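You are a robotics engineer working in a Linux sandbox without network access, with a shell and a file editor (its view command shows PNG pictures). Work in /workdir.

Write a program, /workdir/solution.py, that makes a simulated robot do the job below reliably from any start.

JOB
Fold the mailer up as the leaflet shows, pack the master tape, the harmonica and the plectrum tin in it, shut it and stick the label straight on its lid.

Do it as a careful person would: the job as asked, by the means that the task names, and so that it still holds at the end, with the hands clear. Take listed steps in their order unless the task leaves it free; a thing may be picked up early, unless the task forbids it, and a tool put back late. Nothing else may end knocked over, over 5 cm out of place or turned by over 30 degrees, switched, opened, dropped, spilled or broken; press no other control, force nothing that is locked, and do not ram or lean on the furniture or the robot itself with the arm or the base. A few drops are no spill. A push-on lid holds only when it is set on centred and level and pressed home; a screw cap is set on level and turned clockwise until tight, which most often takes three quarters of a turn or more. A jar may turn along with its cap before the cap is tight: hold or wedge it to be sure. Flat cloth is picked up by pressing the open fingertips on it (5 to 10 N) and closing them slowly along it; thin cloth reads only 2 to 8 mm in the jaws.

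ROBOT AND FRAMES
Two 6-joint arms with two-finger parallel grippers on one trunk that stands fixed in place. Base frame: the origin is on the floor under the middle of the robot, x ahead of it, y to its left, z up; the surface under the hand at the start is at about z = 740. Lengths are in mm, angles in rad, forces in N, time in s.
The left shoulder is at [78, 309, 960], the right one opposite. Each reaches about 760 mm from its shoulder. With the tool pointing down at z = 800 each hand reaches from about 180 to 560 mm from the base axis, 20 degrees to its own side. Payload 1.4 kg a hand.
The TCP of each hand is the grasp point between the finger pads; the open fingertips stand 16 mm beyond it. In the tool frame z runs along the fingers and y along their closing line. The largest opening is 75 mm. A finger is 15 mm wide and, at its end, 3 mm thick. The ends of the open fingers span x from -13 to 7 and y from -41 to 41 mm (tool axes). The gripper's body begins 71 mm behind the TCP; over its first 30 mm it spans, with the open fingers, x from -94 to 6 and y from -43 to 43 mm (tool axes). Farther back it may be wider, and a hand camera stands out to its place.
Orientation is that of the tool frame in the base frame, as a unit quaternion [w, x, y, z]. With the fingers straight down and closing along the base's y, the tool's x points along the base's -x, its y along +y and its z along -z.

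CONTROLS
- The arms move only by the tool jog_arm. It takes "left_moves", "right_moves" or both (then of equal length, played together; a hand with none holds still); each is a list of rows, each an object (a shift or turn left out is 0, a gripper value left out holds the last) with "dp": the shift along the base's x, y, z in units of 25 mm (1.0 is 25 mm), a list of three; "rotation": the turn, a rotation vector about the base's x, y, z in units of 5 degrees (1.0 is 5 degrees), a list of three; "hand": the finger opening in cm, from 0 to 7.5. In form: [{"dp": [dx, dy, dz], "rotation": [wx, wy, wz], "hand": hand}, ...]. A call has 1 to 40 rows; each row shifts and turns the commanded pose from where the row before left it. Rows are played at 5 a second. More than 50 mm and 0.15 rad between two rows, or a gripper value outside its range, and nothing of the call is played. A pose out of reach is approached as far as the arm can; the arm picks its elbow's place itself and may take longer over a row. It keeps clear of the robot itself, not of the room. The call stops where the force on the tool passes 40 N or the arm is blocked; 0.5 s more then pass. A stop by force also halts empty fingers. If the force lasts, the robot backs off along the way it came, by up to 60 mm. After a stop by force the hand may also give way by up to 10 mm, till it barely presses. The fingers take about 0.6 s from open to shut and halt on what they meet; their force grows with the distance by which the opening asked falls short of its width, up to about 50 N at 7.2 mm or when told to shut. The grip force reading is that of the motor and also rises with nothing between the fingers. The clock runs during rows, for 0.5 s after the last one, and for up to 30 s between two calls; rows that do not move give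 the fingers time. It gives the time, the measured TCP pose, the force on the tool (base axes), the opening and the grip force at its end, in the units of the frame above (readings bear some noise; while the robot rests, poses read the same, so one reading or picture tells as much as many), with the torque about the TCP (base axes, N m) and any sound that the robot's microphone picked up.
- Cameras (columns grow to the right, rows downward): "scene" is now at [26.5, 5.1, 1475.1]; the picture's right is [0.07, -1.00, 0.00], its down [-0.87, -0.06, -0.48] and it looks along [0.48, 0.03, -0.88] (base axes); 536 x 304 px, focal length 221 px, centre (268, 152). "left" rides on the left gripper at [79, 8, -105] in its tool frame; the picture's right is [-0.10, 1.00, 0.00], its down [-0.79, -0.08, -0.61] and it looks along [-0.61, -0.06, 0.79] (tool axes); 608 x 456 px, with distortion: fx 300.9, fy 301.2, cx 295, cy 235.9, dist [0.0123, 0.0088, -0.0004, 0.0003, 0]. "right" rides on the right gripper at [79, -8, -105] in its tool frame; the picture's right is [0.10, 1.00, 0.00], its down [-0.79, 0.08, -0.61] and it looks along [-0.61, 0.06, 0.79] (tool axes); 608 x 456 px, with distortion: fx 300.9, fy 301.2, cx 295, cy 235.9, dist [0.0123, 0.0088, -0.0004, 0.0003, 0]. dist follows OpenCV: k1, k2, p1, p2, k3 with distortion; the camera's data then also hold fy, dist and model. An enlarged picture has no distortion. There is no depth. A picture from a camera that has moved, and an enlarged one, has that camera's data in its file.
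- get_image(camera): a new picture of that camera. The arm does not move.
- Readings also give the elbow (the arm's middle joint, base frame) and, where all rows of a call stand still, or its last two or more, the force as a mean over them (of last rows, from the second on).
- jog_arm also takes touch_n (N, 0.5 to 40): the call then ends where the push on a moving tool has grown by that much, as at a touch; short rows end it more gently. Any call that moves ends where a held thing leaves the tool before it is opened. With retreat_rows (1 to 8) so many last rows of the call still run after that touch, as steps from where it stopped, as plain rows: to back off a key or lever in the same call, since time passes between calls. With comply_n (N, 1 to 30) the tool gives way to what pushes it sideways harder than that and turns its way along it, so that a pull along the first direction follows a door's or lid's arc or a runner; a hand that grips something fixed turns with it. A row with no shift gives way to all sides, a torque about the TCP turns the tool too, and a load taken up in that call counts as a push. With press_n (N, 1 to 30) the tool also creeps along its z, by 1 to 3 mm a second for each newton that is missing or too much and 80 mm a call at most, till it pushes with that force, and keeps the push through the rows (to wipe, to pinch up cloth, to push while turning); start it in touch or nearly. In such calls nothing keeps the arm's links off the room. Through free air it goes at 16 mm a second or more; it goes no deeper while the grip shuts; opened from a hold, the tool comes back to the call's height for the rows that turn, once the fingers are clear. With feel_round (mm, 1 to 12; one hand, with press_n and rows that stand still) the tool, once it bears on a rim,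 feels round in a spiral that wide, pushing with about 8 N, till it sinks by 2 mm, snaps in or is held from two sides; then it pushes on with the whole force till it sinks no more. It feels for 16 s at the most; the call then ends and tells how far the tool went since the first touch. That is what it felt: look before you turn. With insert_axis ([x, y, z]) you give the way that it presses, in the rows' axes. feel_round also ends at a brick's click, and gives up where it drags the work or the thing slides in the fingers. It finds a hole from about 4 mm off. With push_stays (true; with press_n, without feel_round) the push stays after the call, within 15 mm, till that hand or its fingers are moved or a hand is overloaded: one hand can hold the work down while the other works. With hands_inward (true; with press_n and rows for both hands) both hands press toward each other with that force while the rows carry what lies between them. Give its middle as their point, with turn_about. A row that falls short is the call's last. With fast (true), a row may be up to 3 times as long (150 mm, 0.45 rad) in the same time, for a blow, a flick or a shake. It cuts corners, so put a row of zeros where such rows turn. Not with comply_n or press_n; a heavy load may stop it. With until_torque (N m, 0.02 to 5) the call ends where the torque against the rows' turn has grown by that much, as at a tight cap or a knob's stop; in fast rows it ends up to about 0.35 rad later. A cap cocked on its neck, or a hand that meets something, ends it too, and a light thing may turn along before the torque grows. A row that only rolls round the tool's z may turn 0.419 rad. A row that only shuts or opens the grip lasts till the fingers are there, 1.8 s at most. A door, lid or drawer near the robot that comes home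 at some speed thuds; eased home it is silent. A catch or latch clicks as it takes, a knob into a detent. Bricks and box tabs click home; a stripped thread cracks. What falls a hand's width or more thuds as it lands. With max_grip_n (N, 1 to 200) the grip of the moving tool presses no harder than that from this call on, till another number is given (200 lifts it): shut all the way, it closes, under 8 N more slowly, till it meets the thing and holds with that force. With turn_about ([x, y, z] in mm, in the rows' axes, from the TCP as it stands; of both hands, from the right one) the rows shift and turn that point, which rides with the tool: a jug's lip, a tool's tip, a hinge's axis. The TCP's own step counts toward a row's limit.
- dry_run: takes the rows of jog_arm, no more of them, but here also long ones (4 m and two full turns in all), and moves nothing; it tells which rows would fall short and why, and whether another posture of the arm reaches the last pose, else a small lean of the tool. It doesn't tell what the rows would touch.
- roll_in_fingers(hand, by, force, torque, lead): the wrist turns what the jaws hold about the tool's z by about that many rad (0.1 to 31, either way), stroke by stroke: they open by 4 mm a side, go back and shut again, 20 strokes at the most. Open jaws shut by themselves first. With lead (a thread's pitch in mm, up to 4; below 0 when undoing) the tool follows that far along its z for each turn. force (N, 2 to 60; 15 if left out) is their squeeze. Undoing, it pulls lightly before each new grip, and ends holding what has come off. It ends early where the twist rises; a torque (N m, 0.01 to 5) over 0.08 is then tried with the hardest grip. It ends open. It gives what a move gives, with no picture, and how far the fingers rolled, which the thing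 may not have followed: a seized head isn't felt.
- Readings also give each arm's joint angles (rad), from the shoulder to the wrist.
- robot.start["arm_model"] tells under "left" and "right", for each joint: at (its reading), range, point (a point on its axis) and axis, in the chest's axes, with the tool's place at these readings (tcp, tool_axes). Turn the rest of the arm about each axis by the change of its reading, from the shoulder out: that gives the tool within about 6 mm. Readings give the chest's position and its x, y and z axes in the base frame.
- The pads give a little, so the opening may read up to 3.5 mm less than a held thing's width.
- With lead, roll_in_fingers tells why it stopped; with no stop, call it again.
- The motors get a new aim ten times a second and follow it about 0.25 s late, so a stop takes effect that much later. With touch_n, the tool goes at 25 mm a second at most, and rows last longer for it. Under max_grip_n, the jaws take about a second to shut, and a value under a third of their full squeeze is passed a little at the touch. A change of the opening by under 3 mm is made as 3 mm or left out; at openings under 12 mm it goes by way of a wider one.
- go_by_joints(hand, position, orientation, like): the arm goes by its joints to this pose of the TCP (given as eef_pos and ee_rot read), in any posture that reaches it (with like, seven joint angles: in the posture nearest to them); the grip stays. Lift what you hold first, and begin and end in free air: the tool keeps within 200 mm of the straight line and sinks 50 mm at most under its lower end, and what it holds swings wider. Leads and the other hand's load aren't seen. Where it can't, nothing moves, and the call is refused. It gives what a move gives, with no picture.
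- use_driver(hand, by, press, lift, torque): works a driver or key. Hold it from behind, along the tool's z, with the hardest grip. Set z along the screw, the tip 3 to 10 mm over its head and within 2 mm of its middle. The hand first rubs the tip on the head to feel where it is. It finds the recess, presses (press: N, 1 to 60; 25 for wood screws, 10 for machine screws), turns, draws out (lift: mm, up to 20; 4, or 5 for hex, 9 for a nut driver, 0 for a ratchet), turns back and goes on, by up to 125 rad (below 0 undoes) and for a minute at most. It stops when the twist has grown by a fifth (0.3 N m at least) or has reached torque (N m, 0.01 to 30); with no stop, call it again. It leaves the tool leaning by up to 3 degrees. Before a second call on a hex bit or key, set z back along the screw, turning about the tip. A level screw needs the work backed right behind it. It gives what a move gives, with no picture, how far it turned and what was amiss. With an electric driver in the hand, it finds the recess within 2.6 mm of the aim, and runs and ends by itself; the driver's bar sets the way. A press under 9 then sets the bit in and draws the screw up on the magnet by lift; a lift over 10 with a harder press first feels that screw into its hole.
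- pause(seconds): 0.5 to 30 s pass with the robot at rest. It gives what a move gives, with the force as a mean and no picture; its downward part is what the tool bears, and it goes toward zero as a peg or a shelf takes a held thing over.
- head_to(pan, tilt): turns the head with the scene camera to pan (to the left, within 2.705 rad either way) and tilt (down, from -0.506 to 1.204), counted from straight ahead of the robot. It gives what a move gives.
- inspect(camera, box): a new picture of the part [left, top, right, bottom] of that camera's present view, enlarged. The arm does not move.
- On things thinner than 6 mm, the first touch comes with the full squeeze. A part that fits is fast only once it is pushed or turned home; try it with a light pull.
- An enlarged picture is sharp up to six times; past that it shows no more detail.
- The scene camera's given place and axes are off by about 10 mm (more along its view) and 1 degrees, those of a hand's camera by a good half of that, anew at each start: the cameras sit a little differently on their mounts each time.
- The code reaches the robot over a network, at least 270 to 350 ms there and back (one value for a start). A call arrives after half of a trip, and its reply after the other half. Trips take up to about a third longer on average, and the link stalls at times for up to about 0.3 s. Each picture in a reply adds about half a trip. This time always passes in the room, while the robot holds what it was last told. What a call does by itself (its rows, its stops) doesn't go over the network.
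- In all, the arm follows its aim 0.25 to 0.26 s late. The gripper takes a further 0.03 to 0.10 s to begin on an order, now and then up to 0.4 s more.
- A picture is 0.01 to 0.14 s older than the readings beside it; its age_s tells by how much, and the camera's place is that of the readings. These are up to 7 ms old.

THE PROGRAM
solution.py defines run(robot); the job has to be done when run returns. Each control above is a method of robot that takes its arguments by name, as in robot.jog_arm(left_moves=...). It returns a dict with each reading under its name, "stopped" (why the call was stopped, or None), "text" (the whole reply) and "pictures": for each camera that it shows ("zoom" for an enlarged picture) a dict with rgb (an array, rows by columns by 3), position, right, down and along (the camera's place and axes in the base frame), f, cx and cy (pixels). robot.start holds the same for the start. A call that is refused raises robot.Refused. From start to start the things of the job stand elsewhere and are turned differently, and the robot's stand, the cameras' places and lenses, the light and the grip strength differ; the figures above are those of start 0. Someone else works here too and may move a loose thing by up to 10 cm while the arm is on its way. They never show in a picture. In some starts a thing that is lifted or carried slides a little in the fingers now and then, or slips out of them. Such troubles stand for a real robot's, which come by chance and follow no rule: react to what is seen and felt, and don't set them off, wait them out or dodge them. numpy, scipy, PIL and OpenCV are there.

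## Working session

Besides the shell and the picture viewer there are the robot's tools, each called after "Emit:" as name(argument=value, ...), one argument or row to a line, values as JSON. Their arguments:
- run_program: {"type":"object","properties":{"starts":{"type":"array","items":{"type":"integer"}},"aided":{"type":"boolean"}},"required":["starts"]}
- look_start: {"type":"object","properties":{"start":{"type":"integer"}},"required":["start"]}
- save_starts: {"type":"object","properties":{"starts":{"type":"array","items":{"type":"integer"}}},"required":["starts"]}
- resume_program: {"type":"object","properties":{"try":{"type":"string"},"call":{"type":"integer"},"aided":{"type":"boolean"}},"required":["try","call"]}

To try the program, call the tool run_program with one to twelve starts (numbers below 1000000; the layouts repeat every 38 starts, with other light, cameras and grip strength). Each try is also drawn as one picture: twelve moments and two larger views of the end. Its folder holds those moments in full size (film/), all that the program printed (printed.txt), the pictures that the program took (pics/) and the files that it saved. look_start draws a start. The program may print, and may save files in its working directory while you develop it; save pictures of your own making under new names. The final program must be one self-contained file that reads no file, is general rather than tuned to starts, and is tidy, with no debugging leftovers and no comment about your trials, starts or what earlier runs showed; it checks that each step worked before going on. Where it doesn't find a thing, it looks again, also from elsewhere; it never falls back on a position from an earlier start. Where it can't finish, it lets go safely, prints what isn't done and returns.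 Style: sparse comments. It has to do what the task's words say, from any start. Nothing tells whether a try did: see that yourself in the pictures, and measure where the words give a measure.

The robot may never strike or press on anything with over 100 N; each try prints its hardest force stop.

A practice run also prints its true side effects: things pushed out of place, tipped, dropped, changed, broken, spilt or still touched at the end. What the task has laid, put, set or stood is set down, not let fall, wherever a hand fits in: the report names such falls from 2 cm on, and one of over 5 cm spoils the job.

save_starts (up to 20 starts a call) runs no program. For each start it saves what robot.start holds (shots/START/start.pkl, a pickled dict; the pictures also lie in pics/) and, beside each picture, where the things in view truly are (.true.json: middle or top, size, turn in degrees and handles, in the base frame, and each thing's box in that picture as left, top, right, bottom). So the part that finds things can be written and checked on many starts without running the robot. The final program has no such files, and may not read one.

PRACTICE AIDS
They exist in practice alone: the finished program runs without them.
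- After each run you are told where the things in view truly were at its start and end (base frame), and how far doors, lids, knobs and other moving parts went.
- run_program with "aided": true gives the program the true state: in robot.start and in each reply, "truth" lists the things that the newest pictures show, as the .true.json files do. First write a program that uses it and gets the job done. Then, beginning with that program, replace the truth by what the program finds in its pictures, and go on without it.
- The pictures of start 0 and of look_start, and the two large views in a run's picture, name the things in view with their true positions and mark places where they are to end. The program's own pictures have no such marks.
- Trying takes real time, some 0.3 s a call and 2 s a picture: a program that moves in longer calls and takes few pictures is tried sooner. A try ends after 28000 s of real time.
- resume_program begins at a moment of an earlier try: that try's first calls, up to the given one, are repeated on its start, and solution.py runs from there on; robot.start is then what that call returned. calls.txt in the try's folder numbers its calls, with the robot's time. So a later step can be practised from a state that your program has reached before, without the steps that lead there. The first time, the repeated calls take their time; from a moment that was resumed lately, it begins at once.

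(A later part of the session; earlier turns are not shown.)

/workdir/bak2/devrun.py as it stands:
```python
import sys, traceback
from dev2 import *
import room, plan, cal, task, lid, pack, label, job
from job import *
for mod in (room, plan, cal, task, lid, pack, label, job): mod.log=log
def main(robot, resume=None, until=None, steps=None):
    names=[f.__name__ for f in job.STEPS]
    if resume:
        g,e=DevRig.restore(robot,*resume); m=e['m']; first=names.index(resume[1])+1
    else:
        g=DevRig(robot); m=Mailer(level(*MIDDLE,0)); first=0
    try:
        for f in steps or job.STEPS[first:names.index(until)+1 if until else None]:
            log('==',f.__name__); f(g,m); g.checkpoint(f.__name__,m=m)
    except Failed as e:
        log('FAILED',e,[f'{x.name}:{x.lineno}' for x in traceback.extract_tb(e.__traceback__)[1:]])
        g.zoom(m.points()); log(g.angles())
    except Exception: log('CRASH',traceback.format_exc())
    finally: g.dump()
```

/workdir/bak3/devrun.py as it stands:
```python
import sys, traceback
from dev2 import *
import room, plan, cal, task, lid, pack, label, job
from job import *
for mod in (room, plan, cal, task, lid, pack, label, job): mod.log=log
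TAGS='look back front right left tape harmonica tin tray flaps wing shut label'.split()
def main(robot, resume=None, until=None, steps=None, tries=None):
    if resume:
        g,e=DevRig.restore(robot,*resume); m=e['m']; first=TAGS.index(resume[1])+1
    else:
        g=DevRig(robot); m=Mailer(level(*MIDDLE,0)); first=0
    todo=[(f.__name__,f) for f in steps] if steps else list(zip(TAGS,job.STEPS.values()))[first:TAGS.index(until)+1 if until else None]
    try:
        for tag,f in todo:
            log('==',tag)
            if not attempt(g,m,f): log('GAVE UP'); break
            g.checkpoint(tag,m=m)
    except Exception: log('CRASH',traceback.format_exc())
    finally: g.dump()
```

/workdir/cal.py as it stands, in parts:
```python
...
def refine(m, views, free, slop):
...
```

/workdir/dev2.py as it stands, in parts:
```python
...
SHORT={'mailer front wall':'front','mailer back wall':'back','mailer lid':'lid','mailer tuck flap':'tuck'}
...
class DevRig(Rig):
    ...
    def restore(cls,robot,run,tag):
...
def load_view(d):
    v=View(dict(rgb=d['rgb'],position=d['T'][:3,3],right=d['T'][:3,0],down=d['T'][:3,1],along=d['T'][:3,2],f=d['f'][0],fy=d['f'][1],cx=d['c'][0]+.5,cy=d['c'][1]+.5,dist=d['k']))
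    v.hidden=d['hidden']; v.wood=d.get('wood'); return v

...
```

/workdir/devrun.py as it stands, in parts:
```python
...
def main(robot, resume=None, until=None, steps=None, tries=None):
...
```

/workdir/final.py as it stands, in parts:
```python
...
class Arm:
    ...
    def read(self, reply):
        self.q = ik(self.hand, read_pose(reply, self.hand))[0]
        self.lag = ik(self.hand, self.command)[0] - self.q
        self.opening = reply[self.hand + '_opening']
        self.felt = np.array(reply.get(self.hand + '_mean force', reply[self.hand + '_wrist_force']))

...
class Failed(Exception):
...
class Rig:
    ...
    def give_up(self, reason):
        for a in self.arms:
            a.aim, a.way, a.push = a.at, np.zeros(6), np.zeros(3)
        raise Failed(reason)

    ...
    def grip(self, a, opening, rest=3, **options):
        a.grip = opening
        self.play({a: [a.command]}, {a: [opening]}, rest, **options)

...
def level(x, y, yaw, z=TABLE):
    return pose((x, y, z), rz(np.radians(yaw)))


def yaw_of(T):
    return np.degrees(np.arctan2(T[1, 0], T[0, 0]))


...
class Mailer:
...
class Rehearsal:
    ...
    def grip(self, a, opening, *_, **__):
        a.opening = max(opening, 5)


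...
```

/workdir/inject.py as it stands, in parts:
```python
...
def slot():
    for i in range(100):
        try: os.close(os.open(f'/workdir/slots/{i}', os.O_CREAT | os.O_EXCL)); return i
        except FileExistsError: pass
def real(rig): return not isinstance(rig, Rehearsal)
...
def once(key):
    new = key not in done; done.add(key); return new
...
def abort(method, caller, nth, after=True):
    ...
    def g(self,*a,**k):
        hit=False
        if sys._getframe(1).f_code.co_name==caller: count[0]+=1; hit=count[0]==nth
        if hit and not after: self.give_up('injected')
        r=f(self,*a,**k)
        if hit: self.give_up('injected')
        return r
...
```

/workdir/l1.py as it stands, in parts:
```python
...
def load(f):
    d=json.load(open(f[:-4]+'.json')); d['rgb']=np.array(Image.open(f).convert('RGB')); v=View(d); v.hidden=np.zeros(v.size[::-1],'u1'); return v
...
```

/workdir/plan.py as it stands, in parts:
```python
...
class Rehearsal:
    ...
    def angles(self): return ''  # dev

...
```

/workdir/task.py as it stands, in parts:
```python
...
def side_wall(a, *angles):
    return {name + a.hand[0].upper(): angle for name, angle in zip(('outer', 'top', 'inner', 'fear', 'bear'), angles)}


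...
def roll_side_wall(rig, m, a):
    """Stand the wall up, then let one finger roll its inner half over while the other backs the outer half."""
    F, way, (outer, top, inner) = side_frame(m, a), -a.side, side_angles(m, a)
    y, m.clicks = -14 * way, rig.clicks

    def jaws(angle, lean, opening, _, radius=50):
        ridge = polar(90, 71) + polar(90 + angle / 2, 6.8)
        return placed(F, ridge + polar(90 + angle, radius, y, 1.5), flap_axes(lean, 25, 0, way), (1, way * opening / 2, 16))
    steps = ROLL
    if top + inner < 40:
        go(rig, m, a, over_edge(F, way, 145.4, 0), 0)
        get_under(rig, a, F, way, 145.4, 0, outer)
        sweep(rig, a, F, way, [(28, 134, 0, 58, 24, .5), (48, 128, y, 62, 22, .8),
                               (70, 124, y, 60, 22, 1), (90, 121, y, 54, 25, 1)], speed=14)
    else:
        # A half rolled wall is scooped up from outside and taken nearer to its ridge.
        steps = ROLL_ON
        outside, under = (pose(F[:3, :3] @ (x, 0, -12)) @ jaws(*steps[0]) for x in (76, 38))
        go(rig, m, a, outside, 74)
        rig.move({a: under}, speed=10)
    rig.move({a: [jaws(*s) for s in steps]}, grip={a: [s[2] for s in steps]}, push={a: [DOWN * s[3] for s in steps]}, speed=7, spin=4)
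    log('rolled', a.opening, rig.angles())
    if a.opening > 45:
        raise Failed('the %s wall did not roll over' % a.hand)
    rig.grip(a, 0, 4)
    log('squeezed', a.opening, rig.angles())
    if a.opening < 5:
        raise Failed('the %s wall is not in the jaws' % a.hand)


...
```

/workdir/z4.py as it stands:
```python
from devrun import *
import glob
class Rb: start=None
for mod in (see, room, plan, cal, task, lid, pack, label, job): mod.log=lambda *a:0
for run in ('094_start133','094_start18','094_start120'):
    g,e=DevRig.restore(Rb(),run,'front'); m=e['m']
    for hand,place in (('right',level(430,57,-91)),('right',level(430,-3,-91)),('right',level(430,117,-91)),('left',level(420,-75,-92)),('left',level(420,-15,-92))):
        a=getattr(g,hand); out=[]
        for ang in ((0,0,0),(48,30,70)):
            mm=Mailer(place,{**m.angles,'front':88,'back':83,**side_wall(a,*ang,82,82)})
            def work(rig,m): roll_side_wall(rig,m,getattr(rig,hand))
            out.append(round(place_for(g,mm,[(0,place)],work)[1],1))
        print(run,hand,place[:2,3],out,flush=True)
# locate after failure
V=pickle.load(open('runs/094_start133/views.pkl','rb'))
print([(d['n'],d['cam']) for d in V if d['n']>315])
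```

```bash
cd /workdir; python3 - <<'E'
s=open('task.py').read()
s=s.replace("""    if a.opening > 45:
        raise Failed('the %s wall did not roll over' % a.hand)
""","")
s=s.replace("""    if a.opening < 5:
        raise Failed('the %s wall is not in the jaws' % a.hand)""","""    if not 5 <= a.opening < 45:
        raise Failed('the %s wall is not rolled up in the jaws' % a.hand)""")
open('task.py','w').write(s)
E
timeout 200 python3 z4.py
```

```text
094_start133 right [430.  57.] [np.float64(8.9), 25]
094_start133 right [430.  -3.] [np.float64(0.5), np.float64(22.6)]
094_start133 right [430. 117.] [25, 25]
094_start133 left [420. -75.] [np.float64(6.0), np.float64(6.0)]
094_start133 left [420. -15.] [np.float64(6.0), np.float64(6.0)]
094_start18 right [430.  57.] [np.float64(7.5), np.float64(7.5)]
094_start18 right [430.  -3.] [25, 25]
094_start18 right [430. 117.] [np.float64(6.3), np.float64(6.3)]
094_start18 left [420. -75.] [np.float64(5.9), 25]
094_start18 left [420. -15.] [np.float64(0.8), np.float64(4.4)]
094_start120 right [430.  57.] [25, 25]
094_start120 right [430.  -3.] [np.float64(1.2), 25]
094_start120 right [430. 117.] [np.float64(6.0), np.float64(6.0)]
094_start120 left [420. -75.] [np.float64(6.0), np.float64(6.0)]
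094_start120 left [420. -15.] [np.float64(7.4), np.float64(7.4)]
[(318, 'scene'), (319, 'left'), (320, 'right'), (323, 'scene'), (324, 'left'), (325, 'right'), (333, 'scene'), (334, 'left'), (335, 'right'), (337, 'scene'), (338, 'left'), (339, 'right'), (347, 'scene'), (348, 'left'), (349, 'right'), (430, 'scene'), (431, 'left'), (432, 'right'), (433, 'scene'), (434, 'scene'), (435, 'left'), (436, 'right'), (438, 'scene'), (439, 'left'), (440, 'right'), (448, 'scene'), (449, 'left'), (450, 'right'), (451, 'scene'), (452, 'scene'), (453, 'left'), (454, 'right'), (455, 'scene'), (456, 'scene'), (457, 'left'), (458, 'right'), (465, 'scene'), (466, 'left'), (467, 'right'), (468, 'scene'), (469, 'scene'), (470, 'left'), (471, 'right'), (472, 'scene'), (473, 'scene'), (474, 'left'), (475, 'right'), (477, 'scene'), (478, 'left'), (479, 'right'), (487, 'scene'), (488, 'left'), (489, 'right'), (490, 'scene'), (491, 'scene'), (492, 'left'), (493, 'right'), (494, 'scene'), (495, 'scene'), (496, 'left'), (497, 'right'), (504, 'scene'), (505, 'left'), (506, 'right'), (507, 'scene'), (508, 'scene'), (509, 'left'), (510, 'right'), (511, 'scene'), (512, 'scene'), (513, 'left'), (514, 'right')]
```

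```bash
cd /workdir; cat > z5.py <<'E'
from devrun import *
class Rb: start=None
for mod in (see, room, plan, cal, task, lid, pack, label, job): mod.log=lambda *a:0
for run,cases in (('094_start133',((318,level(427,113,-93),67),(430,level(443,66,-90),83),(434,level(443,66,-90),83))),('094_start18',((None,level(436,4,-91),67),))):
    g,e=DevRig.restore(Rb(),run,'front'); m=e['m']
    V=pickle.load(open(f'runs/{run}/views.pkl','rb'))
    for n,T,back in cases:
        if n is None:
            ns=[d['n'] for d in V if d['cam']=='scene']; print(ns[-8:]); n=ns[-4]
        vs=[d for d in V if n<=d['n']<=n+2]; t=vs[-1]['truth']
        print(run,n,'truth',t['mailer']['centre'],t['mailer']['yaw'],{SHORT[k]:x['now'] for k,x in t.items() if k in SHORT and x.get('n',0)>n-30 and abs(x['now'])>2})
        views=[load_view(d) for d in vs]
        doubts=[side_wall(g.right,*a) for a in ((0, 0, 0), (40, 0, 0), (48, 0, 75), (52, 35, 70), (90, 90, 90))]
        for new in (0,1):
            ang={**m.angles,'front':88,'back':back,'fearR':82,'bearR':82}; free={k:10 for d in doubts for k in d}
            if new: ang.update(front=76,back=min(back,76)); free.update(front=8,back=8)
            G=[Mailer(T,{**ang,**r}) for r in doubts]; sh=[refine(x,views,free,(15,15,6)) for x in G]; b=G[int(np.argmax(sh))]
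            print('  new' if new else '  old',b.T[:2,3],round(yaw_of(b.T),1),round(max(sh),2),{k:round(b.angles[k]) for k in ('front','back','outerR','topR','innerR')},flush=True)
E
timeout 280 python3 z5.py
```

```text
094_start133 318 truth [431.0, 121.0, 741.0] -93.0 {'front': 73.2, 'fearR': 90.3, 'back': 70.2, 'outerR': 50.6, 'bearR': 84.9, 'topR': 30.1, 'innerR': 71.3}
  old [429.4 113.6] -92.9 0.61 {'front': 88, 'back': 67, 'outerR': 48, 'topR': 37, 'innerR': 66}
  new [428.7 112.6] -92.8 0.9 {'front': 71, 'back': 72, 'outerR': 50, 'topR': 36, 'innerR': 66}
094_start133 430 truth [450.0, 82.0, 741.0] -90.0 {'front': 72.6, 'fearR': 91.5, 'back': 75.1, 'outerR': 45.4, 'bearR': 88.5, 'topR': 6.0, 'innerR': 74.4}
  old [463.1  75.3] -89.2 0.46 {'front': 88, 'back': 83, 'outerR': 45, 'topR': 2, 'innerR': 79}
  new [448.7  74.4] -89.2 0.91 {'front': 72, 'back': 76, 'outerR': 46, 'topR': 2, 'innerR': 78}
094_start133 434 truth [450.0, 82.0, 741.0] -90.0 {'front': 72.6, 'fearR': 91.5, 'back': 75.1, 'outerR': 45.4, 'bearR': 88.5, 'topR': 6.0, 'innerR': 74.4}
  old [462.4  75.4] -89.1 0.46 {'front': 88, 'back': 83, 'outerR': 45, 'topR': 2, 'innerR': 79}
  new [448.3  74.4] -89.2 0.9 {'front': 72, 'back': 76, 'outerR': 46, 'topR': 2, 'innerR': 78}
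[151, 155, 173, 180, 187, 272, 276, 286]
094_start18 187 truth [436.0, 4.0, 742.0] -91.0 {'fearR': 96.6, 'front': 88.3, 'bearR': 90.6, 'back': 60.2}
  old [426.5   2.7] -91.6 0.36 {'front': 88, 'back': 67, 'outerR': 40, 'topR': 0, 'innerR': 0}
  new [429.1  -2.2] -90.8 0.85 {'front': 75, 'back': 61, 'outerR': 0, 'topR': -1, 'innerR': 0}
```

```bash
cd /workdir; rm -f slots/*; cat > solution.py <<'E'
import sys; sys.path.insert(0,'/workdir')
from inject import *
def skip():
    f=job.straighten_back
    job.straighten_back=lambda rig,m,a: None if real(rig) and once('skip') else f(rig,m,a)
def cut(hand,k):
    f=job.make_side_wall
    def g(rig,m,a):
        if not(real(rig) and a.hand==hand and once('cut')): return f(rig,m,a)
        keep=task.ROLL; task.ROLL=keep[:k]; grip=rig.grip
        def stop(*x,**kw):
            if sys._getframe(1).f_code.co_name=='roll_side_wall':
                del rig.grip; task.ROLL=keep; rig.give_up('injected')
            return grip(*x,**kw)
        rig.grip=stop
        f(rig,m,a)
    job.make_side_wall=g
FAULTS=[('left7',lambda:cut('left',7),'left'),('skip',skip,'right'),('left4',lambda:cut('left',4),'left'),('skip',skip,'right'),('right3',lambda:cut('right',3),'right'),('skip',skip,'right')]
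def run(robot):
    k=slot(); name,setup,until=FAULTS[k%6]; log('FAULT',k,name); job.TRIES=3; setup(); main(robot,until=until)
E
python3 -c "import solution"
```

```text
(no output)
```

Emit:
run_program(
  starts=[120,18,133,25,7,1],
  aided=true,
)

```text
start 120: the program ran to its end; ended at 680 s after 286 calls; force stops 0; side effects: none; picture: runs/095_start120/film.png
truly, at the start (base frame, mm): mailer middle [339.0, -64.0, 741.0], turned -92.0 degrees; master tape middle [446.0, -345.0, 752.0], turned 130.0 degrees; mailer inside top [343.0, -64.0, 743.0], turned -92.0 degrees; harmonica middle [370.0, -403.0, 753.0], turned 123.0 degrees; plectrum tin middle [300.0, -455.0, 752.0], turned 133.0 degrees; label middle [417.0, 378.0, 815.0], turned -96.0 degrees; mailer right inner wall middle [332.0, -260.0, 741.0], turned to 0.0 degrees (shut 90.0, open 0.0); mailer right wall top middle [334.0, -222.0, 741.0], turned to 0.0 degrees (shut 90.0, open 0.0); mailer left front ear middle [252.0, 44.0, 741.0], turned to -0.0 degrees (shut 90.0, open 0.0); mailer left outer wall middle [343.0, 55.0, 741.0], turned to -0.0 degrees (shut 90.0, open 0.0); mailer right outer wall middle [335.0, -183.0, 741.0], turned to -0.0 degrees (shut 90.0, open 0.0); mailer left wall top middle [344.0, 94.0, 741.0], turned to 0.0 degrees (shut 90.0, open 0.0); mailer front wall middle [247.0, -61.0, 741.0], turned to 0.0 degrees (shut 90.0, open 0.0); mailer right front ear middle [245.0, -166.0, 741.0], turned to -0.0 degrees (shut 90.0, open 0.0); mailer left inner wall middle [345.0, 132.0, 741.0], turned to 0.0 degrees (shut 90.0, open 0.0); mailer right back ear middle [426.0, -172.0, 741.0], turned to 0.0 degrees (shut 90.0, open 0.0)
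truly, at the end (base frame, mm): mailer middle [414.0, -40.0, 741.0], turned -97.0 degrees; master tape middle [446.0, -345.0, 752.0], turned 130.0 degrees; mailer inside top [418.0, -40.0, 743.0], turned -97.0 degrees; harmonica middle [370.0, -403.0, 753.0], turned 123.0 degrees; plectrum tin middle [300.0, -455.0, 752.0], turned 133.0 degrees; label middle [417.0, 378.0, 815.0], turned -96.0 degrees; mailer right lid wing middle [460.0, -145.0, 867.0], turned to 0.1 degrees (shut 90.0, open 0.0); mailer right wall top middle [404.0, -119.0, 813.0], turned to 79.6 degrees (shut 90.0, open 0.0); purple post tray middle [376.0, -398.0, 746.0], turned 127.0 degrees; mailer right outer wall middle [404.0, -123.0, 777.0], turned to 89.7 degrees (shut 90.0, open 0.0); mailer right inner wall middle [405.0, -116.0, 779.0], turned to 99.7 degrees (shut 90.0, open 0.0); label feeder middle [455.0, 375.0, 777.0], turned -96.0 degrees; mailer tuck flap middle [475.0, -47.0, 954.0], turned to -0.9 degrees (shut 90.0, open 0.0); mailer left wall top middle [424.0, 40.0, 813.0], turned to 81.6 degrees (shut 90.0, open 0.0); mailer left front ear middle [393.0, 44.0, 776.0], turned to 89.5 degrees (shut 90.0, open 0.0); mailer left lid wing middle [485.0, 51.0, 867.0], turned to 0.2 degrees (shut 90.0, open 0.0)
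truly, parts that move: mailer right inner wall turns from 90 (shut) to 0 (open) degrees: 0 at the start, 0 to 115.9 on the way, 99.7 at the end; mailer right wall top turns from 90 (shut) to 0 (open) degrees: 0 at the start, 0 to 80.9 on the way, 79.6 at the end; mailer left front ear turns from 90 (shut) to 0 (open) degrees: -0 at the start, -0 to 167.6 on the way, 89.5 at the end; mailer left outer wall turns from 90 (shut) to 0 (open) degrees: -0 at the start, -0.1 to 90.4 on the way, 89.7 at the end; mailer right outer wall turns from 90 (shut) to 0 (open) degrees: -0 at the start, -0 to 90.3 on the way, 89.7 at the end; mailer left wall top turns from 90 (shut) to 0 (open) degrees: 0 at the start, -0.2 to 97.9 on the way, 81.6 at the end; mailer front wall turns from 90 (shut) to 0 (open) degrees: 0 at the start, 0 to 132.5 on the way, 89.2 at the end; mailer right front ear turns from 90 (shut) to 0 (open) degrees: -0 at the start, -0 to 158.2 on the way, 89.5 at the end
Trouble: injected

start 18: the program ran to its end; ended at 630 s after 283 calls; force stops 0; side effects: post tray was pushed out of place; post box right side is still touched; post box right inner is still touched; post box right roll is still touched; picture: runs/095_start18/film.png
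truly, at the start (base frame, mm): mailer middle [389.0, 96.0, 741.0], turned -156.0 degrees; master tape middle [343.0, -280.0, 752.0], turned -100.0 degrees; mailer inside top [390.0, 92.0, 743.0], turned -156.0 degrees; harmonica middle [436.0, -302.0, 753.0], turned -107.0 degrees; plectrum tin middle [521.0, -322.0, 752.0], turned -97.0 degrees; label middle [436.0, 317.0, 815.0], turned -77.0 degrees; mailer right outer wall middle [280.0, 48.0, 741.0], turned to -0.0 degrees (shut 90.0, open 0.0); mailer right lid wing middle [371.0, -111.0, 741.0], turned to 0.0 degrees (shut 90.0, open 0.0); mailer right front ear middle [256.0, 137.0, 741.0], turned to -0.0 degrees (shut 90.0, open 0.0); mailer right wall top middle [244.0, 33.0, 741.0], turned to 0.0 degrees (shut 90.0, open 0.0); mailer front wall middle [352.0, 180.0, 741.0], turned to 0.0 degrees (shut 90.0, open 0.0); mailer right back ear middle [329.0, -29.0, 741.0], turned to 0.0 degrees (shut 90.0, open 0.0); mailer back wall middle [426.0, 11.0, 741.0], turned to -0.0 degrees (shut 90.0, open 0.0); mailer right inner wall middle [209.0, 17.0, 741.0], turned to 0.0 degrees (shut 90.0, open 0.0); purple post tray middle [429.0, -301.0, 746.0], turned -103.0 degrees; mailer tuck flap middle [496.0, -151.0, 741.0], turned to -0.0 degrees (shut 90.0, open 0.0)
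truly, at the end (base frame, mm): mailer middle [423.0, 10.0, 743.0], turned -90.0 degrees; mailer inside top [427.0, 10.0, 745.0], turned -90.0 degrees; label middle [436.0, 317.0, 815.0], turned -77.0 degrees; mailer right outer wall middle [423.0, -74.0, 778.0], turned to 90.0 degrees (shut 90.0, open 0.0); mailer right inner wall middle [423.0, -68.0, 780.0], turned to 103.4 degrees (shut 90.0, open 0.0); mailer right back ear middle [457.0, -71.0, 778.0], turned to 89.5 degrees (shut 90.0, open 0.0); mailer right front ear middle [391.0, -71.0, 776.0], turned to 89.5 degrees (shut 90.0, open 0.0); mailer right wall top middle [423.0, -71.0, 814.0], turned to 76.9 degrees (shut 90.0, open 0.0); mailer back wall middle [481.0, 9.0, 779.0], turned to 86.5 degrees (shut 90.0, open 0.0); mailer front wall middle [365.0, 9.0, 778.0], turned to 88.7 degrees (shut 90.0, open 0.0); mailer right lid wing middle [487.0, -90.0, 868.0], turned to 0.0 degrees (shut 90.0, open 0.0); mailer lid middle [487.0, 8.0, 869.0], turned to -0.5 degrees (shut 90.0, open 0.0); mailer left back ear middle [481.0, 115.0, 779.0], turned to -0.7 degrees (shut 90.0, open 0.0); mailer left front ear middle [365.0, 114.0, 778.0], turned to -0.4 degrees (shut 90.0, open 0.0); mailer left outer wall middle [422.0, 129.0, 745.0], turned to -0.0 degrees (shut 90.0, open 0.0); mailer tuck flap middle [492.0, 7.0, 956.0], turned to -0.9 degrees (shut 90.0, open 0.0)
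truly, parts that move: mailer right outer wall turns from 90 (shut) to 0 (open) degrees: -0 at the start, -0 to 90.4 on the way, 90 at the end; mailer right lid wing turns from 90 (shut) to 0 (open) degrees: 0 at the start, 0 to 0.1 on the way, 0 at the end; mailer right front ear turns from 90 (shut) to 0 (open) degrees: -0 at the start, -12.7 to 164.3 on the way, 89.5 at the end; mailer right wall top turns from 90 (shut) to 0 (open) degrees: 0 at the start, 0 to 79.9 on the way, 76.9 at the end; mailer front wall turns from 90 (shut) to 0 (open) degrees: 0 at the start, 0 to 141.2 on the way, 88.7 at the end; mailer right back ear turns from 90 (shut) to 0 (open) degrees: 0 at the start, -13.3 to 156.1 on the way, 89.5 at the end; mailer back wall turns from 90 (shut) to 0 (open) degrees: -0 at the start, -0 to 141.5 on the way, 86.5 at the end; mailer right inner wall turns from 90 (shut) to 0 (open) degrees: 0 at the start, 0 to 125.7 on the way, 103.4 at the end
Trouble: the right wall did not click home

start 133: the program ran to its end; ended at 798 s after 345 calls; force stops 0; side effects: post box right side is still touched; post box right inner is still touched; post box right roll is still touched; picture: runs/095_start133/film.png
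truly, at the start (base frame, mm): mailer middle [370.0, 55.0, 741.0], turned -37.0 degrees; master tape middle [313.0, -231.0, 752.0], turned -114.0 degrees; mailer inside top [373.0, 58.0, 743.0], turned -37.0 degrees; harmonica middle [398.0, -275.0, 753.0], turned -121.0 degrees; plectrum tin middle [476.0, -314.0, 752.0], turned -111.0 degrees; label middle [380.0, 438.0, 815.0], turned -88.0 degrees; mailer left outer wall middle [275.0, 126.0, 741.0], turned to -0.0 degrees (shut 90.0, open 0.0); mailer left front ear middle [232.0, 45.0, 741.0], turned to -0.0 degrees (shut 90.0, open 0.0); purple post tray middle [391.0, -271.0, 746.0], turned -117.0 degrees; mailer front wall middle [316.0, -19.0, 741.0], turned to 0.0 degrees (shut 90.0, open 0.0); mailer left wall top middle [244.0, 149.0, 741.0], turned to 0.0 degrees (shut 90.0, open 0.0); mailer right front ear middle [401.0, -81.0, 741.0], turned to -0.0 degrees (shut 90.0, open 0.0); mailer left back ear middle [340.0, 190.0, 741.0], turned to 0.0 degrees (shut 90.0, open 0.0); mailer back wall middle [425.0, 129.0, 741.0], turned to -0.0 degrees (shut 90.0, open 0.0); mailer left inner wall middle [213.0, 172.0, 741.0], turned to 0.0 degrees (shut 90.0, open 0.0); mailer right outer wall middle [466.0, -16.0, 741.0], turned to -0.0 degrees (shut 90.0, open 0.0)
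truly, at the end (base frame, mm): mailer middle [431.0, 83.0, 743.0], turned -90.0 degrees; master tape middle [313.0, -231.0, 752.0], turned -114.0 degrees; mailer inside top [435.0, 83.0, 745.0], turned -90.0 degrees; label middle [380.0, 438.0, 815.0], turned -88.0 degrees; mailer right outer wall middle [430.0, -1.0, 777.0], turned to 89.9 degrees (shut 90.0, open 0.0); mailer right inner wall middle [430.0, 6.0, 779.0], turned to 103.2 degrees (shut 90.0, open 0.0); mailer right back ear middle [464.0, 2.0, 777.0], turned to 89.5 degrees (shut 90.0, open 0.0); mailer right front ear middle [399.0, 2.0, 776.0], turned to 89.5 degrees (shut 90.0, open 0.0); mailer right wall top middle [430.0, 2.0, 813.0], turned to 77.1 degrees (shut 90.0, open 0.0); mailer back wall middle [489.0, 82.0, 779.0], turned to 86.6 degrees (shut 90.0, open 0.0); mailer front wall middle [374.0, 83.0, 778.0], turned to 89.2 degrees (shut 90.0, open 0.0); mailer right lid wing middle [494.0, -18.0, 867.0], turned to 0.1 degrees (shut 90.0, open 0.0); mailer lid middle [494.0, 80.0, 869.0], turned to -0.3 degrees (shut 90.0, open 0.0); mailer left back ear middle [490.0, 187.0, 780.0], turned to -0.6 degrees (shut 90.0, open 0.0); mailer left front ear middle [374.0, 188.0, 779.0], turned to 0.2 degrees (shut 90.0, open 0.0); mailer left outer wall middle [431.0, 202.0, 746.0], turned to -0.1 degrees (shut 90.0, open 0.0)
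truly, parts that move: mailer left outer wall turns from 90 (shut) to 0 (open) degrees: -0 at the start, -0.1 to 0.3 on the way, -0.1 at the end; mailer left front ear turns from 90 (shut) to 0 (open) degrees: -0 at the start, -0 to 0.4 on the way, 0.2 at the end; mailer front wall turns from 90 (shut) to 0 (open) degrees: 0 at the start, 0 to 130.8 on the way, 89.2 at the end; mailer left wall top turns from 90 (shut) to 0 (open) degrees: 0 at the start, -0.1 to 0 on the way, -0.1 at the end; mailer right front ear turns from 90 (shut) to 0 (open) degrees: -0 at the start, -0 to 165.6 on the way, 89.5 at the end; mailer left back ear turns from 90 (shut) to 0 (open) degrees: 0 at the start, -12.7 to 0.4 on the way, -0.6 at the end; mailer back wall turns from 90 (shut) to 0 (open) degrees: -0 at the start, -0 to 141.2 on the way, 86.6 at the end; mailer left inner wall turns from 90 (shut) to 0 (open) degrees: 0 at the start, 0 to 0 on the way, -0 at the end
Trouble: the right wall did not click home

start 25: the program ran to its end; ended at 729 s after 304 calls; force stops 0; side effects: post box right side is still touched; post box right inner is still touched; post box right roll is still touched; picture: runs/095_start25/film.png
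truly, at the start (base frame, mm): mailer middle [444.0, -116.0, 741.0], turned -64.0 degrees; master tape middle [445.0, -422.0, 752.0], turned -80.0 degrees; mailer inside top [448.0, -114.0, 743.0], turned -64.0 degrees; harmonica middle [540.0, -410.0, 753.0], turned -87.0 degrees; plectrum tin middle [627.0, -399.0, 752.0], turned -77.0 degrees; label middle [519.0, 221.0, 815.0], turned -96.0 degrees; mailer left front ear middle [316.0, -62.0, 741.0], turned to -0.0 degrees (shut 90.0, open 0.0); mailer left inner wall middle [357.0, 60.0, 741.0], turned to 0.0 degrees (shut 90.0, open 0.0); mailer left wall top middle [374.0, 26.0, 741.0], turned to 0.0 degrees (shut 90.0, open 0.0); mailer left outer wall middle [392.0, -9.0, 741.0], turned to -0.0 degrees (shut 90.0, open 0.0); mailer right front ear middle [409.0, -250.0, 741.0], turned to -0.0 degrees (shut 90.0, open 0.0); mailer front wall middle [362.0, -157.0, 741.0], turned to 0.0 degrees (shut 90.0, open 0.0); purple post tray middle [532.0, -411.0, 746.0], turned -83.0 degrees; mailer right wall top middle [514.0, -258.0, 741.0], turned to 0.0 degrees (shut 90.0, open 0.0); mailer right inner wall middle [531.0, -292.0, 741.0], turned to 0.0 degrees (shut 90.0, open 0.0); mailer right outer wall middle [497.0, -223.0, 741.0], turned to -0.0 degrees (shut 90.0, open 0.0)
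truly, at the end (base frame, mm): mailer middle [424.0, -44.0, 743.0], turned -88.0 degrees; mailer inside top [428.0, -43.0, 745.0], turned -88.0 degrees; harmonica middle [540.0, -410.0, 753.0], turned -87.0 degrees; plectrum tin middle [627.0, -399.0, 752.0], turned -77.0 degrees; label middle [519.0, 221.0, 815.0], turned -96.0 degrees; mailer right outer wall middle [426.0, -128.0, 777.0], turned to 90.0 degrees (shut 90.0, open 0.0); mailer right inner wall middle [426.0, -121.0, 779.0], turned to 103.9 degrees (shut 90.0, open 0.0); mailer right back ear middle [459.0, -123.0, 777.0], turned to 89.5 degrees (shut 90.0, open 0.0); mailer right front ear middle [395.0, -125.0, 776.0], turned to 89.5 degrees (shut 90.0, open 0.0); mailer right wall top middle [426.0, -125.0, 813.0], turned to 76.4 degrees (shut 90.0, open 0.0); mailer back wall middle [482.0, -43.0, 779.0], turned to 87.0 degrees (shut 90.0, open 0.0); mailer front wall middle [367.0, -46.0, 778.0], turned to 89.2 degrees (shut 90.0, open 0.0); mailer right lid wing middle [490.0, -142.0, 867.0], turned to 0.3 degrees (shut 90.0, open 0.0); mailer lid middle [488.0, -44.0, 869.0], turned to -0.7 degrees (shut 90.0, open 0.0); mailer left back ear middle [479.0, 63.0, 779.0], turned to -0.6 degrees (shut 90.0, open 0.0); mailer left front ear middle [364.0, 59.0, 779.0], turned to -0.4 degrees (shut 90.0, open 0.0)
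truly, parts that move: mailer left front ear turns from 90 (shut) to 0 (open) degrees: -0 at the start, -14.8 to 0.3 on the way, -0.4 at the end; mailer left inner wall turns from 90 (shut) to 0 (open) degrees: 0 at the start, -0.1 to 0 on the way, -0.1 at the end; mailer left wall top turns from 90 (shut) to 0 (open) degrees: 0 at the start, 0 to 0.8 on the way, 0 at the end; mailer left outer wall turns from 90 (shut) to 0 (open) degrees: -0 at the start, -0 to 0.8 on the way, 0.2 at the end; mailer right front ear turns from 90 (shut) to 0 (open) degrees: -0 at the start, -14.8 to 166.6 on the way, 89.5 at the end; mailer front wall turns from 90 (shut) to 0 (open) degrees: 0 at the start, 0 to 142.2 on the way, 89.2 at the end; mailer right wall top turns from 90 (shut) to 0 (open) degrees: 0 at the start, -0.1 to 79.6 on the way, 76.4 at the end; mailer right inner wall turns from 90 (shut) to 0 (open) degrees: 0 at the start, -0.2 to 122.6 on the way, 103.9 at the end
Trouble: the right wall did not click home

start 7: the program ran to its end; ended at 665 s after 271 calls; force stops 0; side effects: none; picture: runs/095_start7/film.png
truly, at the start (base frame, mm): mailer middle [384.0, 128.0, 741.0], turned -134.0 degrees; master tape middle [513.0, -234.0, 752.0], turned 91.0 degrees; mailer inside top [387.0, 125.0, 743.0], turned -134.0 degrees; harmonica middle [417.0, -230.0, 753.0], turned 84.0 degrees; plectrum tin middle [330.0, -227.0, 752.0], turned 94.0 degrees; label middle [471.0, 458.0, 815.0], turned -77.0 degrees; mailer right front ear middle [246.0, 115.0, 741.0], turned to -0.0 degrees (shut 90.0, open 0.0); mailer front wall middle [319.0, 192.0, 741.0], turned to 0.0 degrees (shut 90.0, open 0.0); mailer right outer wall middle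 [301.0, 42.0, 741.0], turned to -0.0 degrees (shut 90.0, open 0.0); mailer right back ear middle [376.0, -11.0, 741.0], turned to 0.0 degrees (shut 90.0, open 0.0); mailer right inner wall middle [248.0, -13.0, 741.0], turned to 0.0 degrees (shut 90.0, open 0.0); mailer right wall top middle [274.0, 14.0, 741.0], turned to 0.0 degrees (shut 90.0, open 0.0); mailer right lid wing middle [446.0, -70.0, 741.0], turned to 0.0 degrees (shut 90.0, open 0.0); mailer back wall middle [450.0, 63.0, 741.0], turned to -0.0 degrees (shut 90.0, open 0.0); mailer left front ear middle [393.0, 266.0, 741.0], turned to -0.0 degrees (shut 90.0, open 0.0); purple post tray middle [425.0, -230.0, 746.0], turned 88.0 degrees
truly, at the end (base frame, mm): mailer middle [402.0, -41.0, 741.0], turned -96.0 degrees; master tape middle [513.0, -234.0, 752.0], turned 91.0 degrees; mailer inside top [406.0, -41.0, 743.0], turned -96.0 degrees; harmonica middle [417.0, -230.0, 753.0], turned 84.0 degrees; plectrum tin middle [330.0, -227.0, 752.0], turned 94.0 degrees; label middle [471.0, 458.0, 815.0], turned -77.0 degrees; mailer right lid wing middle [449.0, -145.0, 867.0], turned to -0.0 degrees (shut 90.0, open 0.0); mailer right wall top middle [393.0, -120.0, 813.0], turned to 78.0 degrees (shut 90.0, open 0.0); mailer right outer wall middle [393.0, -124.0, 777.0], turned to 89.7 degrees (shut 90.0, open 0.0); mailer right inner wall middle [394.0, -117.0, 779.0], turned to 101.3 degrees (shut 90.0, open 0.0); purple post tray middle [425.0, -230.0, 746.0], turned 88.0 degrees; mailer right back ear middle [425.0, -124.0, 776.0], turned to 89.5 degrees (shut 90.0, open 0.0); mailer tuck flap middle [462.0, -47.0, 954.0], turned to -0.9 degrees (shut 90.0, open 0.0); mailer lid middle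 [460.0, -47.0, 867.0], turned to -0.0 degrees (shut 90.0, open 0.0); mailer front wall middle [346.0, -34.0, 777.0], turned to 89.2 degrees (shut 90.0, open 0.0); mailer left wall top middle [412.0, 39.0, 813.0], turned to 82.1 degrees (shut 90.0, open 0.0)
truly, parts that move: mailer right front ear turns from 90 (shut) to 0 (open) degrees: -0 at the start, -0 to 165.8 on the way, 89.5 at the end; mailer front wall turns from 90 (shut) to 0 (open) degrees: 0 at the start, 0 to 133.8 on the way, 89.2 at the end; mailer right outer wall turns from 90 (shut) to 0 (open) degrees: -0 at the start, -0 to 90.3 on the way, 89.7 at the end; mailer right back ear turns from 90 (shut) to 0 (open) degrees: 0 at the start, -13.7 to 153.8 on the way, 89.5 at the end; mailer right inner wall turns from 90 (shut) to 0 (open) degrees: 0 at the start, 0 to 112.2 on the way, 101.3 at the end; mailer right wall top turns from 90 (shut) to 0 (open) degrees: 0 at the start, -0.1 to 79.6 on the way, 78 at the end; mailer right lid wing turns from 90 (shut) to 0 (open) degrees: 0 at the start, 0 to 0.1 on the way, -0 at the end; mailer back wall turns from 90 (shut) to 0 (open) degrees: -0 at the start, -0 to 141.7 on the way, 89.2 at the end
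Trouble: injected

start 1: the program ran to its end; ended at 549 s after 230 calls; force stops 0; side effects: post box right side is still touched; post box right inner is still touched; post box right roll is still touched; picture: runs/095_start1/film.png
truly, at the start (base frame, mm): mailer middle [523.0, 64.0, 741.0], turned 143.0 degrees; master tape middle [421.0, -339.0, 752.0], turned -113.0 degrees; mailer inside top [521.0, 61.0, 743.0], turned 143.0 degrees; harmonica middle [507.0, -382.0, 753.0], turned -121.0 degrees; plectrum tin middle [585.0, -420.0, 752.0], turned -110.0 degrees; label middle [532.0, 345.0, 815.0], turned -90.0 degrees; mailer tuck flap middle [361.0, -151.0, 741.0], turned to -0.0 degrees (shut 90.0, open 0.0); mailer lid middle [413.0, -82.0, 741.0], turned to -0.0 degrees (shut 90.0, open 0.0); mailer left lid wing middle [492.0, -141.0, 741.0], turned to 0.0 degrees (shut 90.0, open 0.0); mailer right lid wing middle [335.0, -22.0, 741.0], turned to 0.0 degrees (shut 90.0, open 0.0); mailer back wall middle [468.0, -10.0, 741.0], turned to -0.0 degrees (shut 90.0, open 0.0); purple post tray middle [500.0, -378.0, 746.0], turned -116.0 degrees; mailer left back ear middle [552.0, -72.0, 741.0], turned to 0.0 degrees (shut 90.0, open 0.0); mailer right inner wall middle [366.0, 182.0, 741.0], turned to 0.0 degrees (shut 90.0, open 0.0); mailer right back ear middle [384.0, 55.0, 741.0], turned to 0.0 degrees (shut 90.0, open 0.0); label feeder middle [570.0, 345.0, 777.0], turned -90.0 degrees
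truly, at the end (base frame, mm): mailer middle [417.0, 68.0, 743.0], turned -88.0 degrees; mailer inside top [421.0, 68.0, 745.0], turned -88.0 degrees; plectrum tin middle [585.0, -420.0, 752.0], turned -110.0 degrees; label middle [532.0, 345.0, 815.0], turned -90.0 degrees; mailer right outer wall middle [419.0, -16.0, 777.0], turned to 90.0 degrees (shut 90.0, open 0.0); mailer right inner wall middle [419.0, -9.0, 779.0], turned to 102.2 degrees (shut 90.0, open 0.0); mailer right front ear middle [386.0, -13.0, 776.0], turned to 89.5 degrees (shut 90.0, open 0.0); mailer right back ear middle [452.0, -12.0, 777.0], turned to 89.5 degrees (shut 90.0, open 0.0); mailer right wall top middle [419.0, -13.0, 813.0], turned to 78.1 degrees (shut 90.0, open 0.0); mailer front wall middle [359.0, 66.0, 778.0], turned to 88.6 degrees (shut 90.0, open 0.0); mailer back wall middle [475.0, 69.0, 779.0], turned to 86.6 degrees (shut 90.0, open 0.0); mailer right lid wing middle [483.0, -31.0, 867.0], turned to 0.2 degrees (shut 90.0, open 0.0); mailer lid middle [481.0, 67.0, 869.0], turned to -0.5 degrees (shut 90.0, open 0.0); mailer left front ear middle [356.0, 171.0, 780.0], turned to -0.5 degrees (shut 90.0, open 0.0); mailer left back ear middle [473.0, 174.0, 780.0], turned to -0.8 degrees (shut 90.0, open 0.0); mailer left outer wall middle [413.0, 187.0, 746.0], turned to -0.1 degrees (shut 90.0, open 0.0)
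truly, parts that move: mailer tuck flap turns from 90 (shut) to 0 (open) degrees: -0 at the start, -1.3 to 4.1 on the way, -1.1 at the end; mailer lid turns from 90 (shut) to 0 (open) degrees: -0 at the start, -8.4 to 12 on the way, -0.5 at the end; mailer left lid wing turns from 90 (shut) to 0 (open) degrees: 0 at the start, 0 to 0.1 on the way, 0 at the end; mailer right lid wing turns from 90 (shut) to 0 (open) degrees: 0 at the start, 0 to 0.2 on the way, 0.2 at the end; mailer back wall turns from 90 (shut) to 0 (open) degrees: -0 at the start, -0 to 140.4 on the way, 86.6 at the end; mailer left back ear turns from 90 (shut) to 0 (open) degrees: 0 at the start, -11 to 0 on the way, -0.8 at the end; mailer right inner wall turns from 90 (shut) to 0 (open) degrees: 0 at the start, -0.1 to 124.2 on the way, 102.2 at the end; mailer right back ear turns from 90 (shut) to 0 (open) degrees: 0 at the start, -11 to 151.2 on the way, 89.5 at the end
Trouble: injected
```

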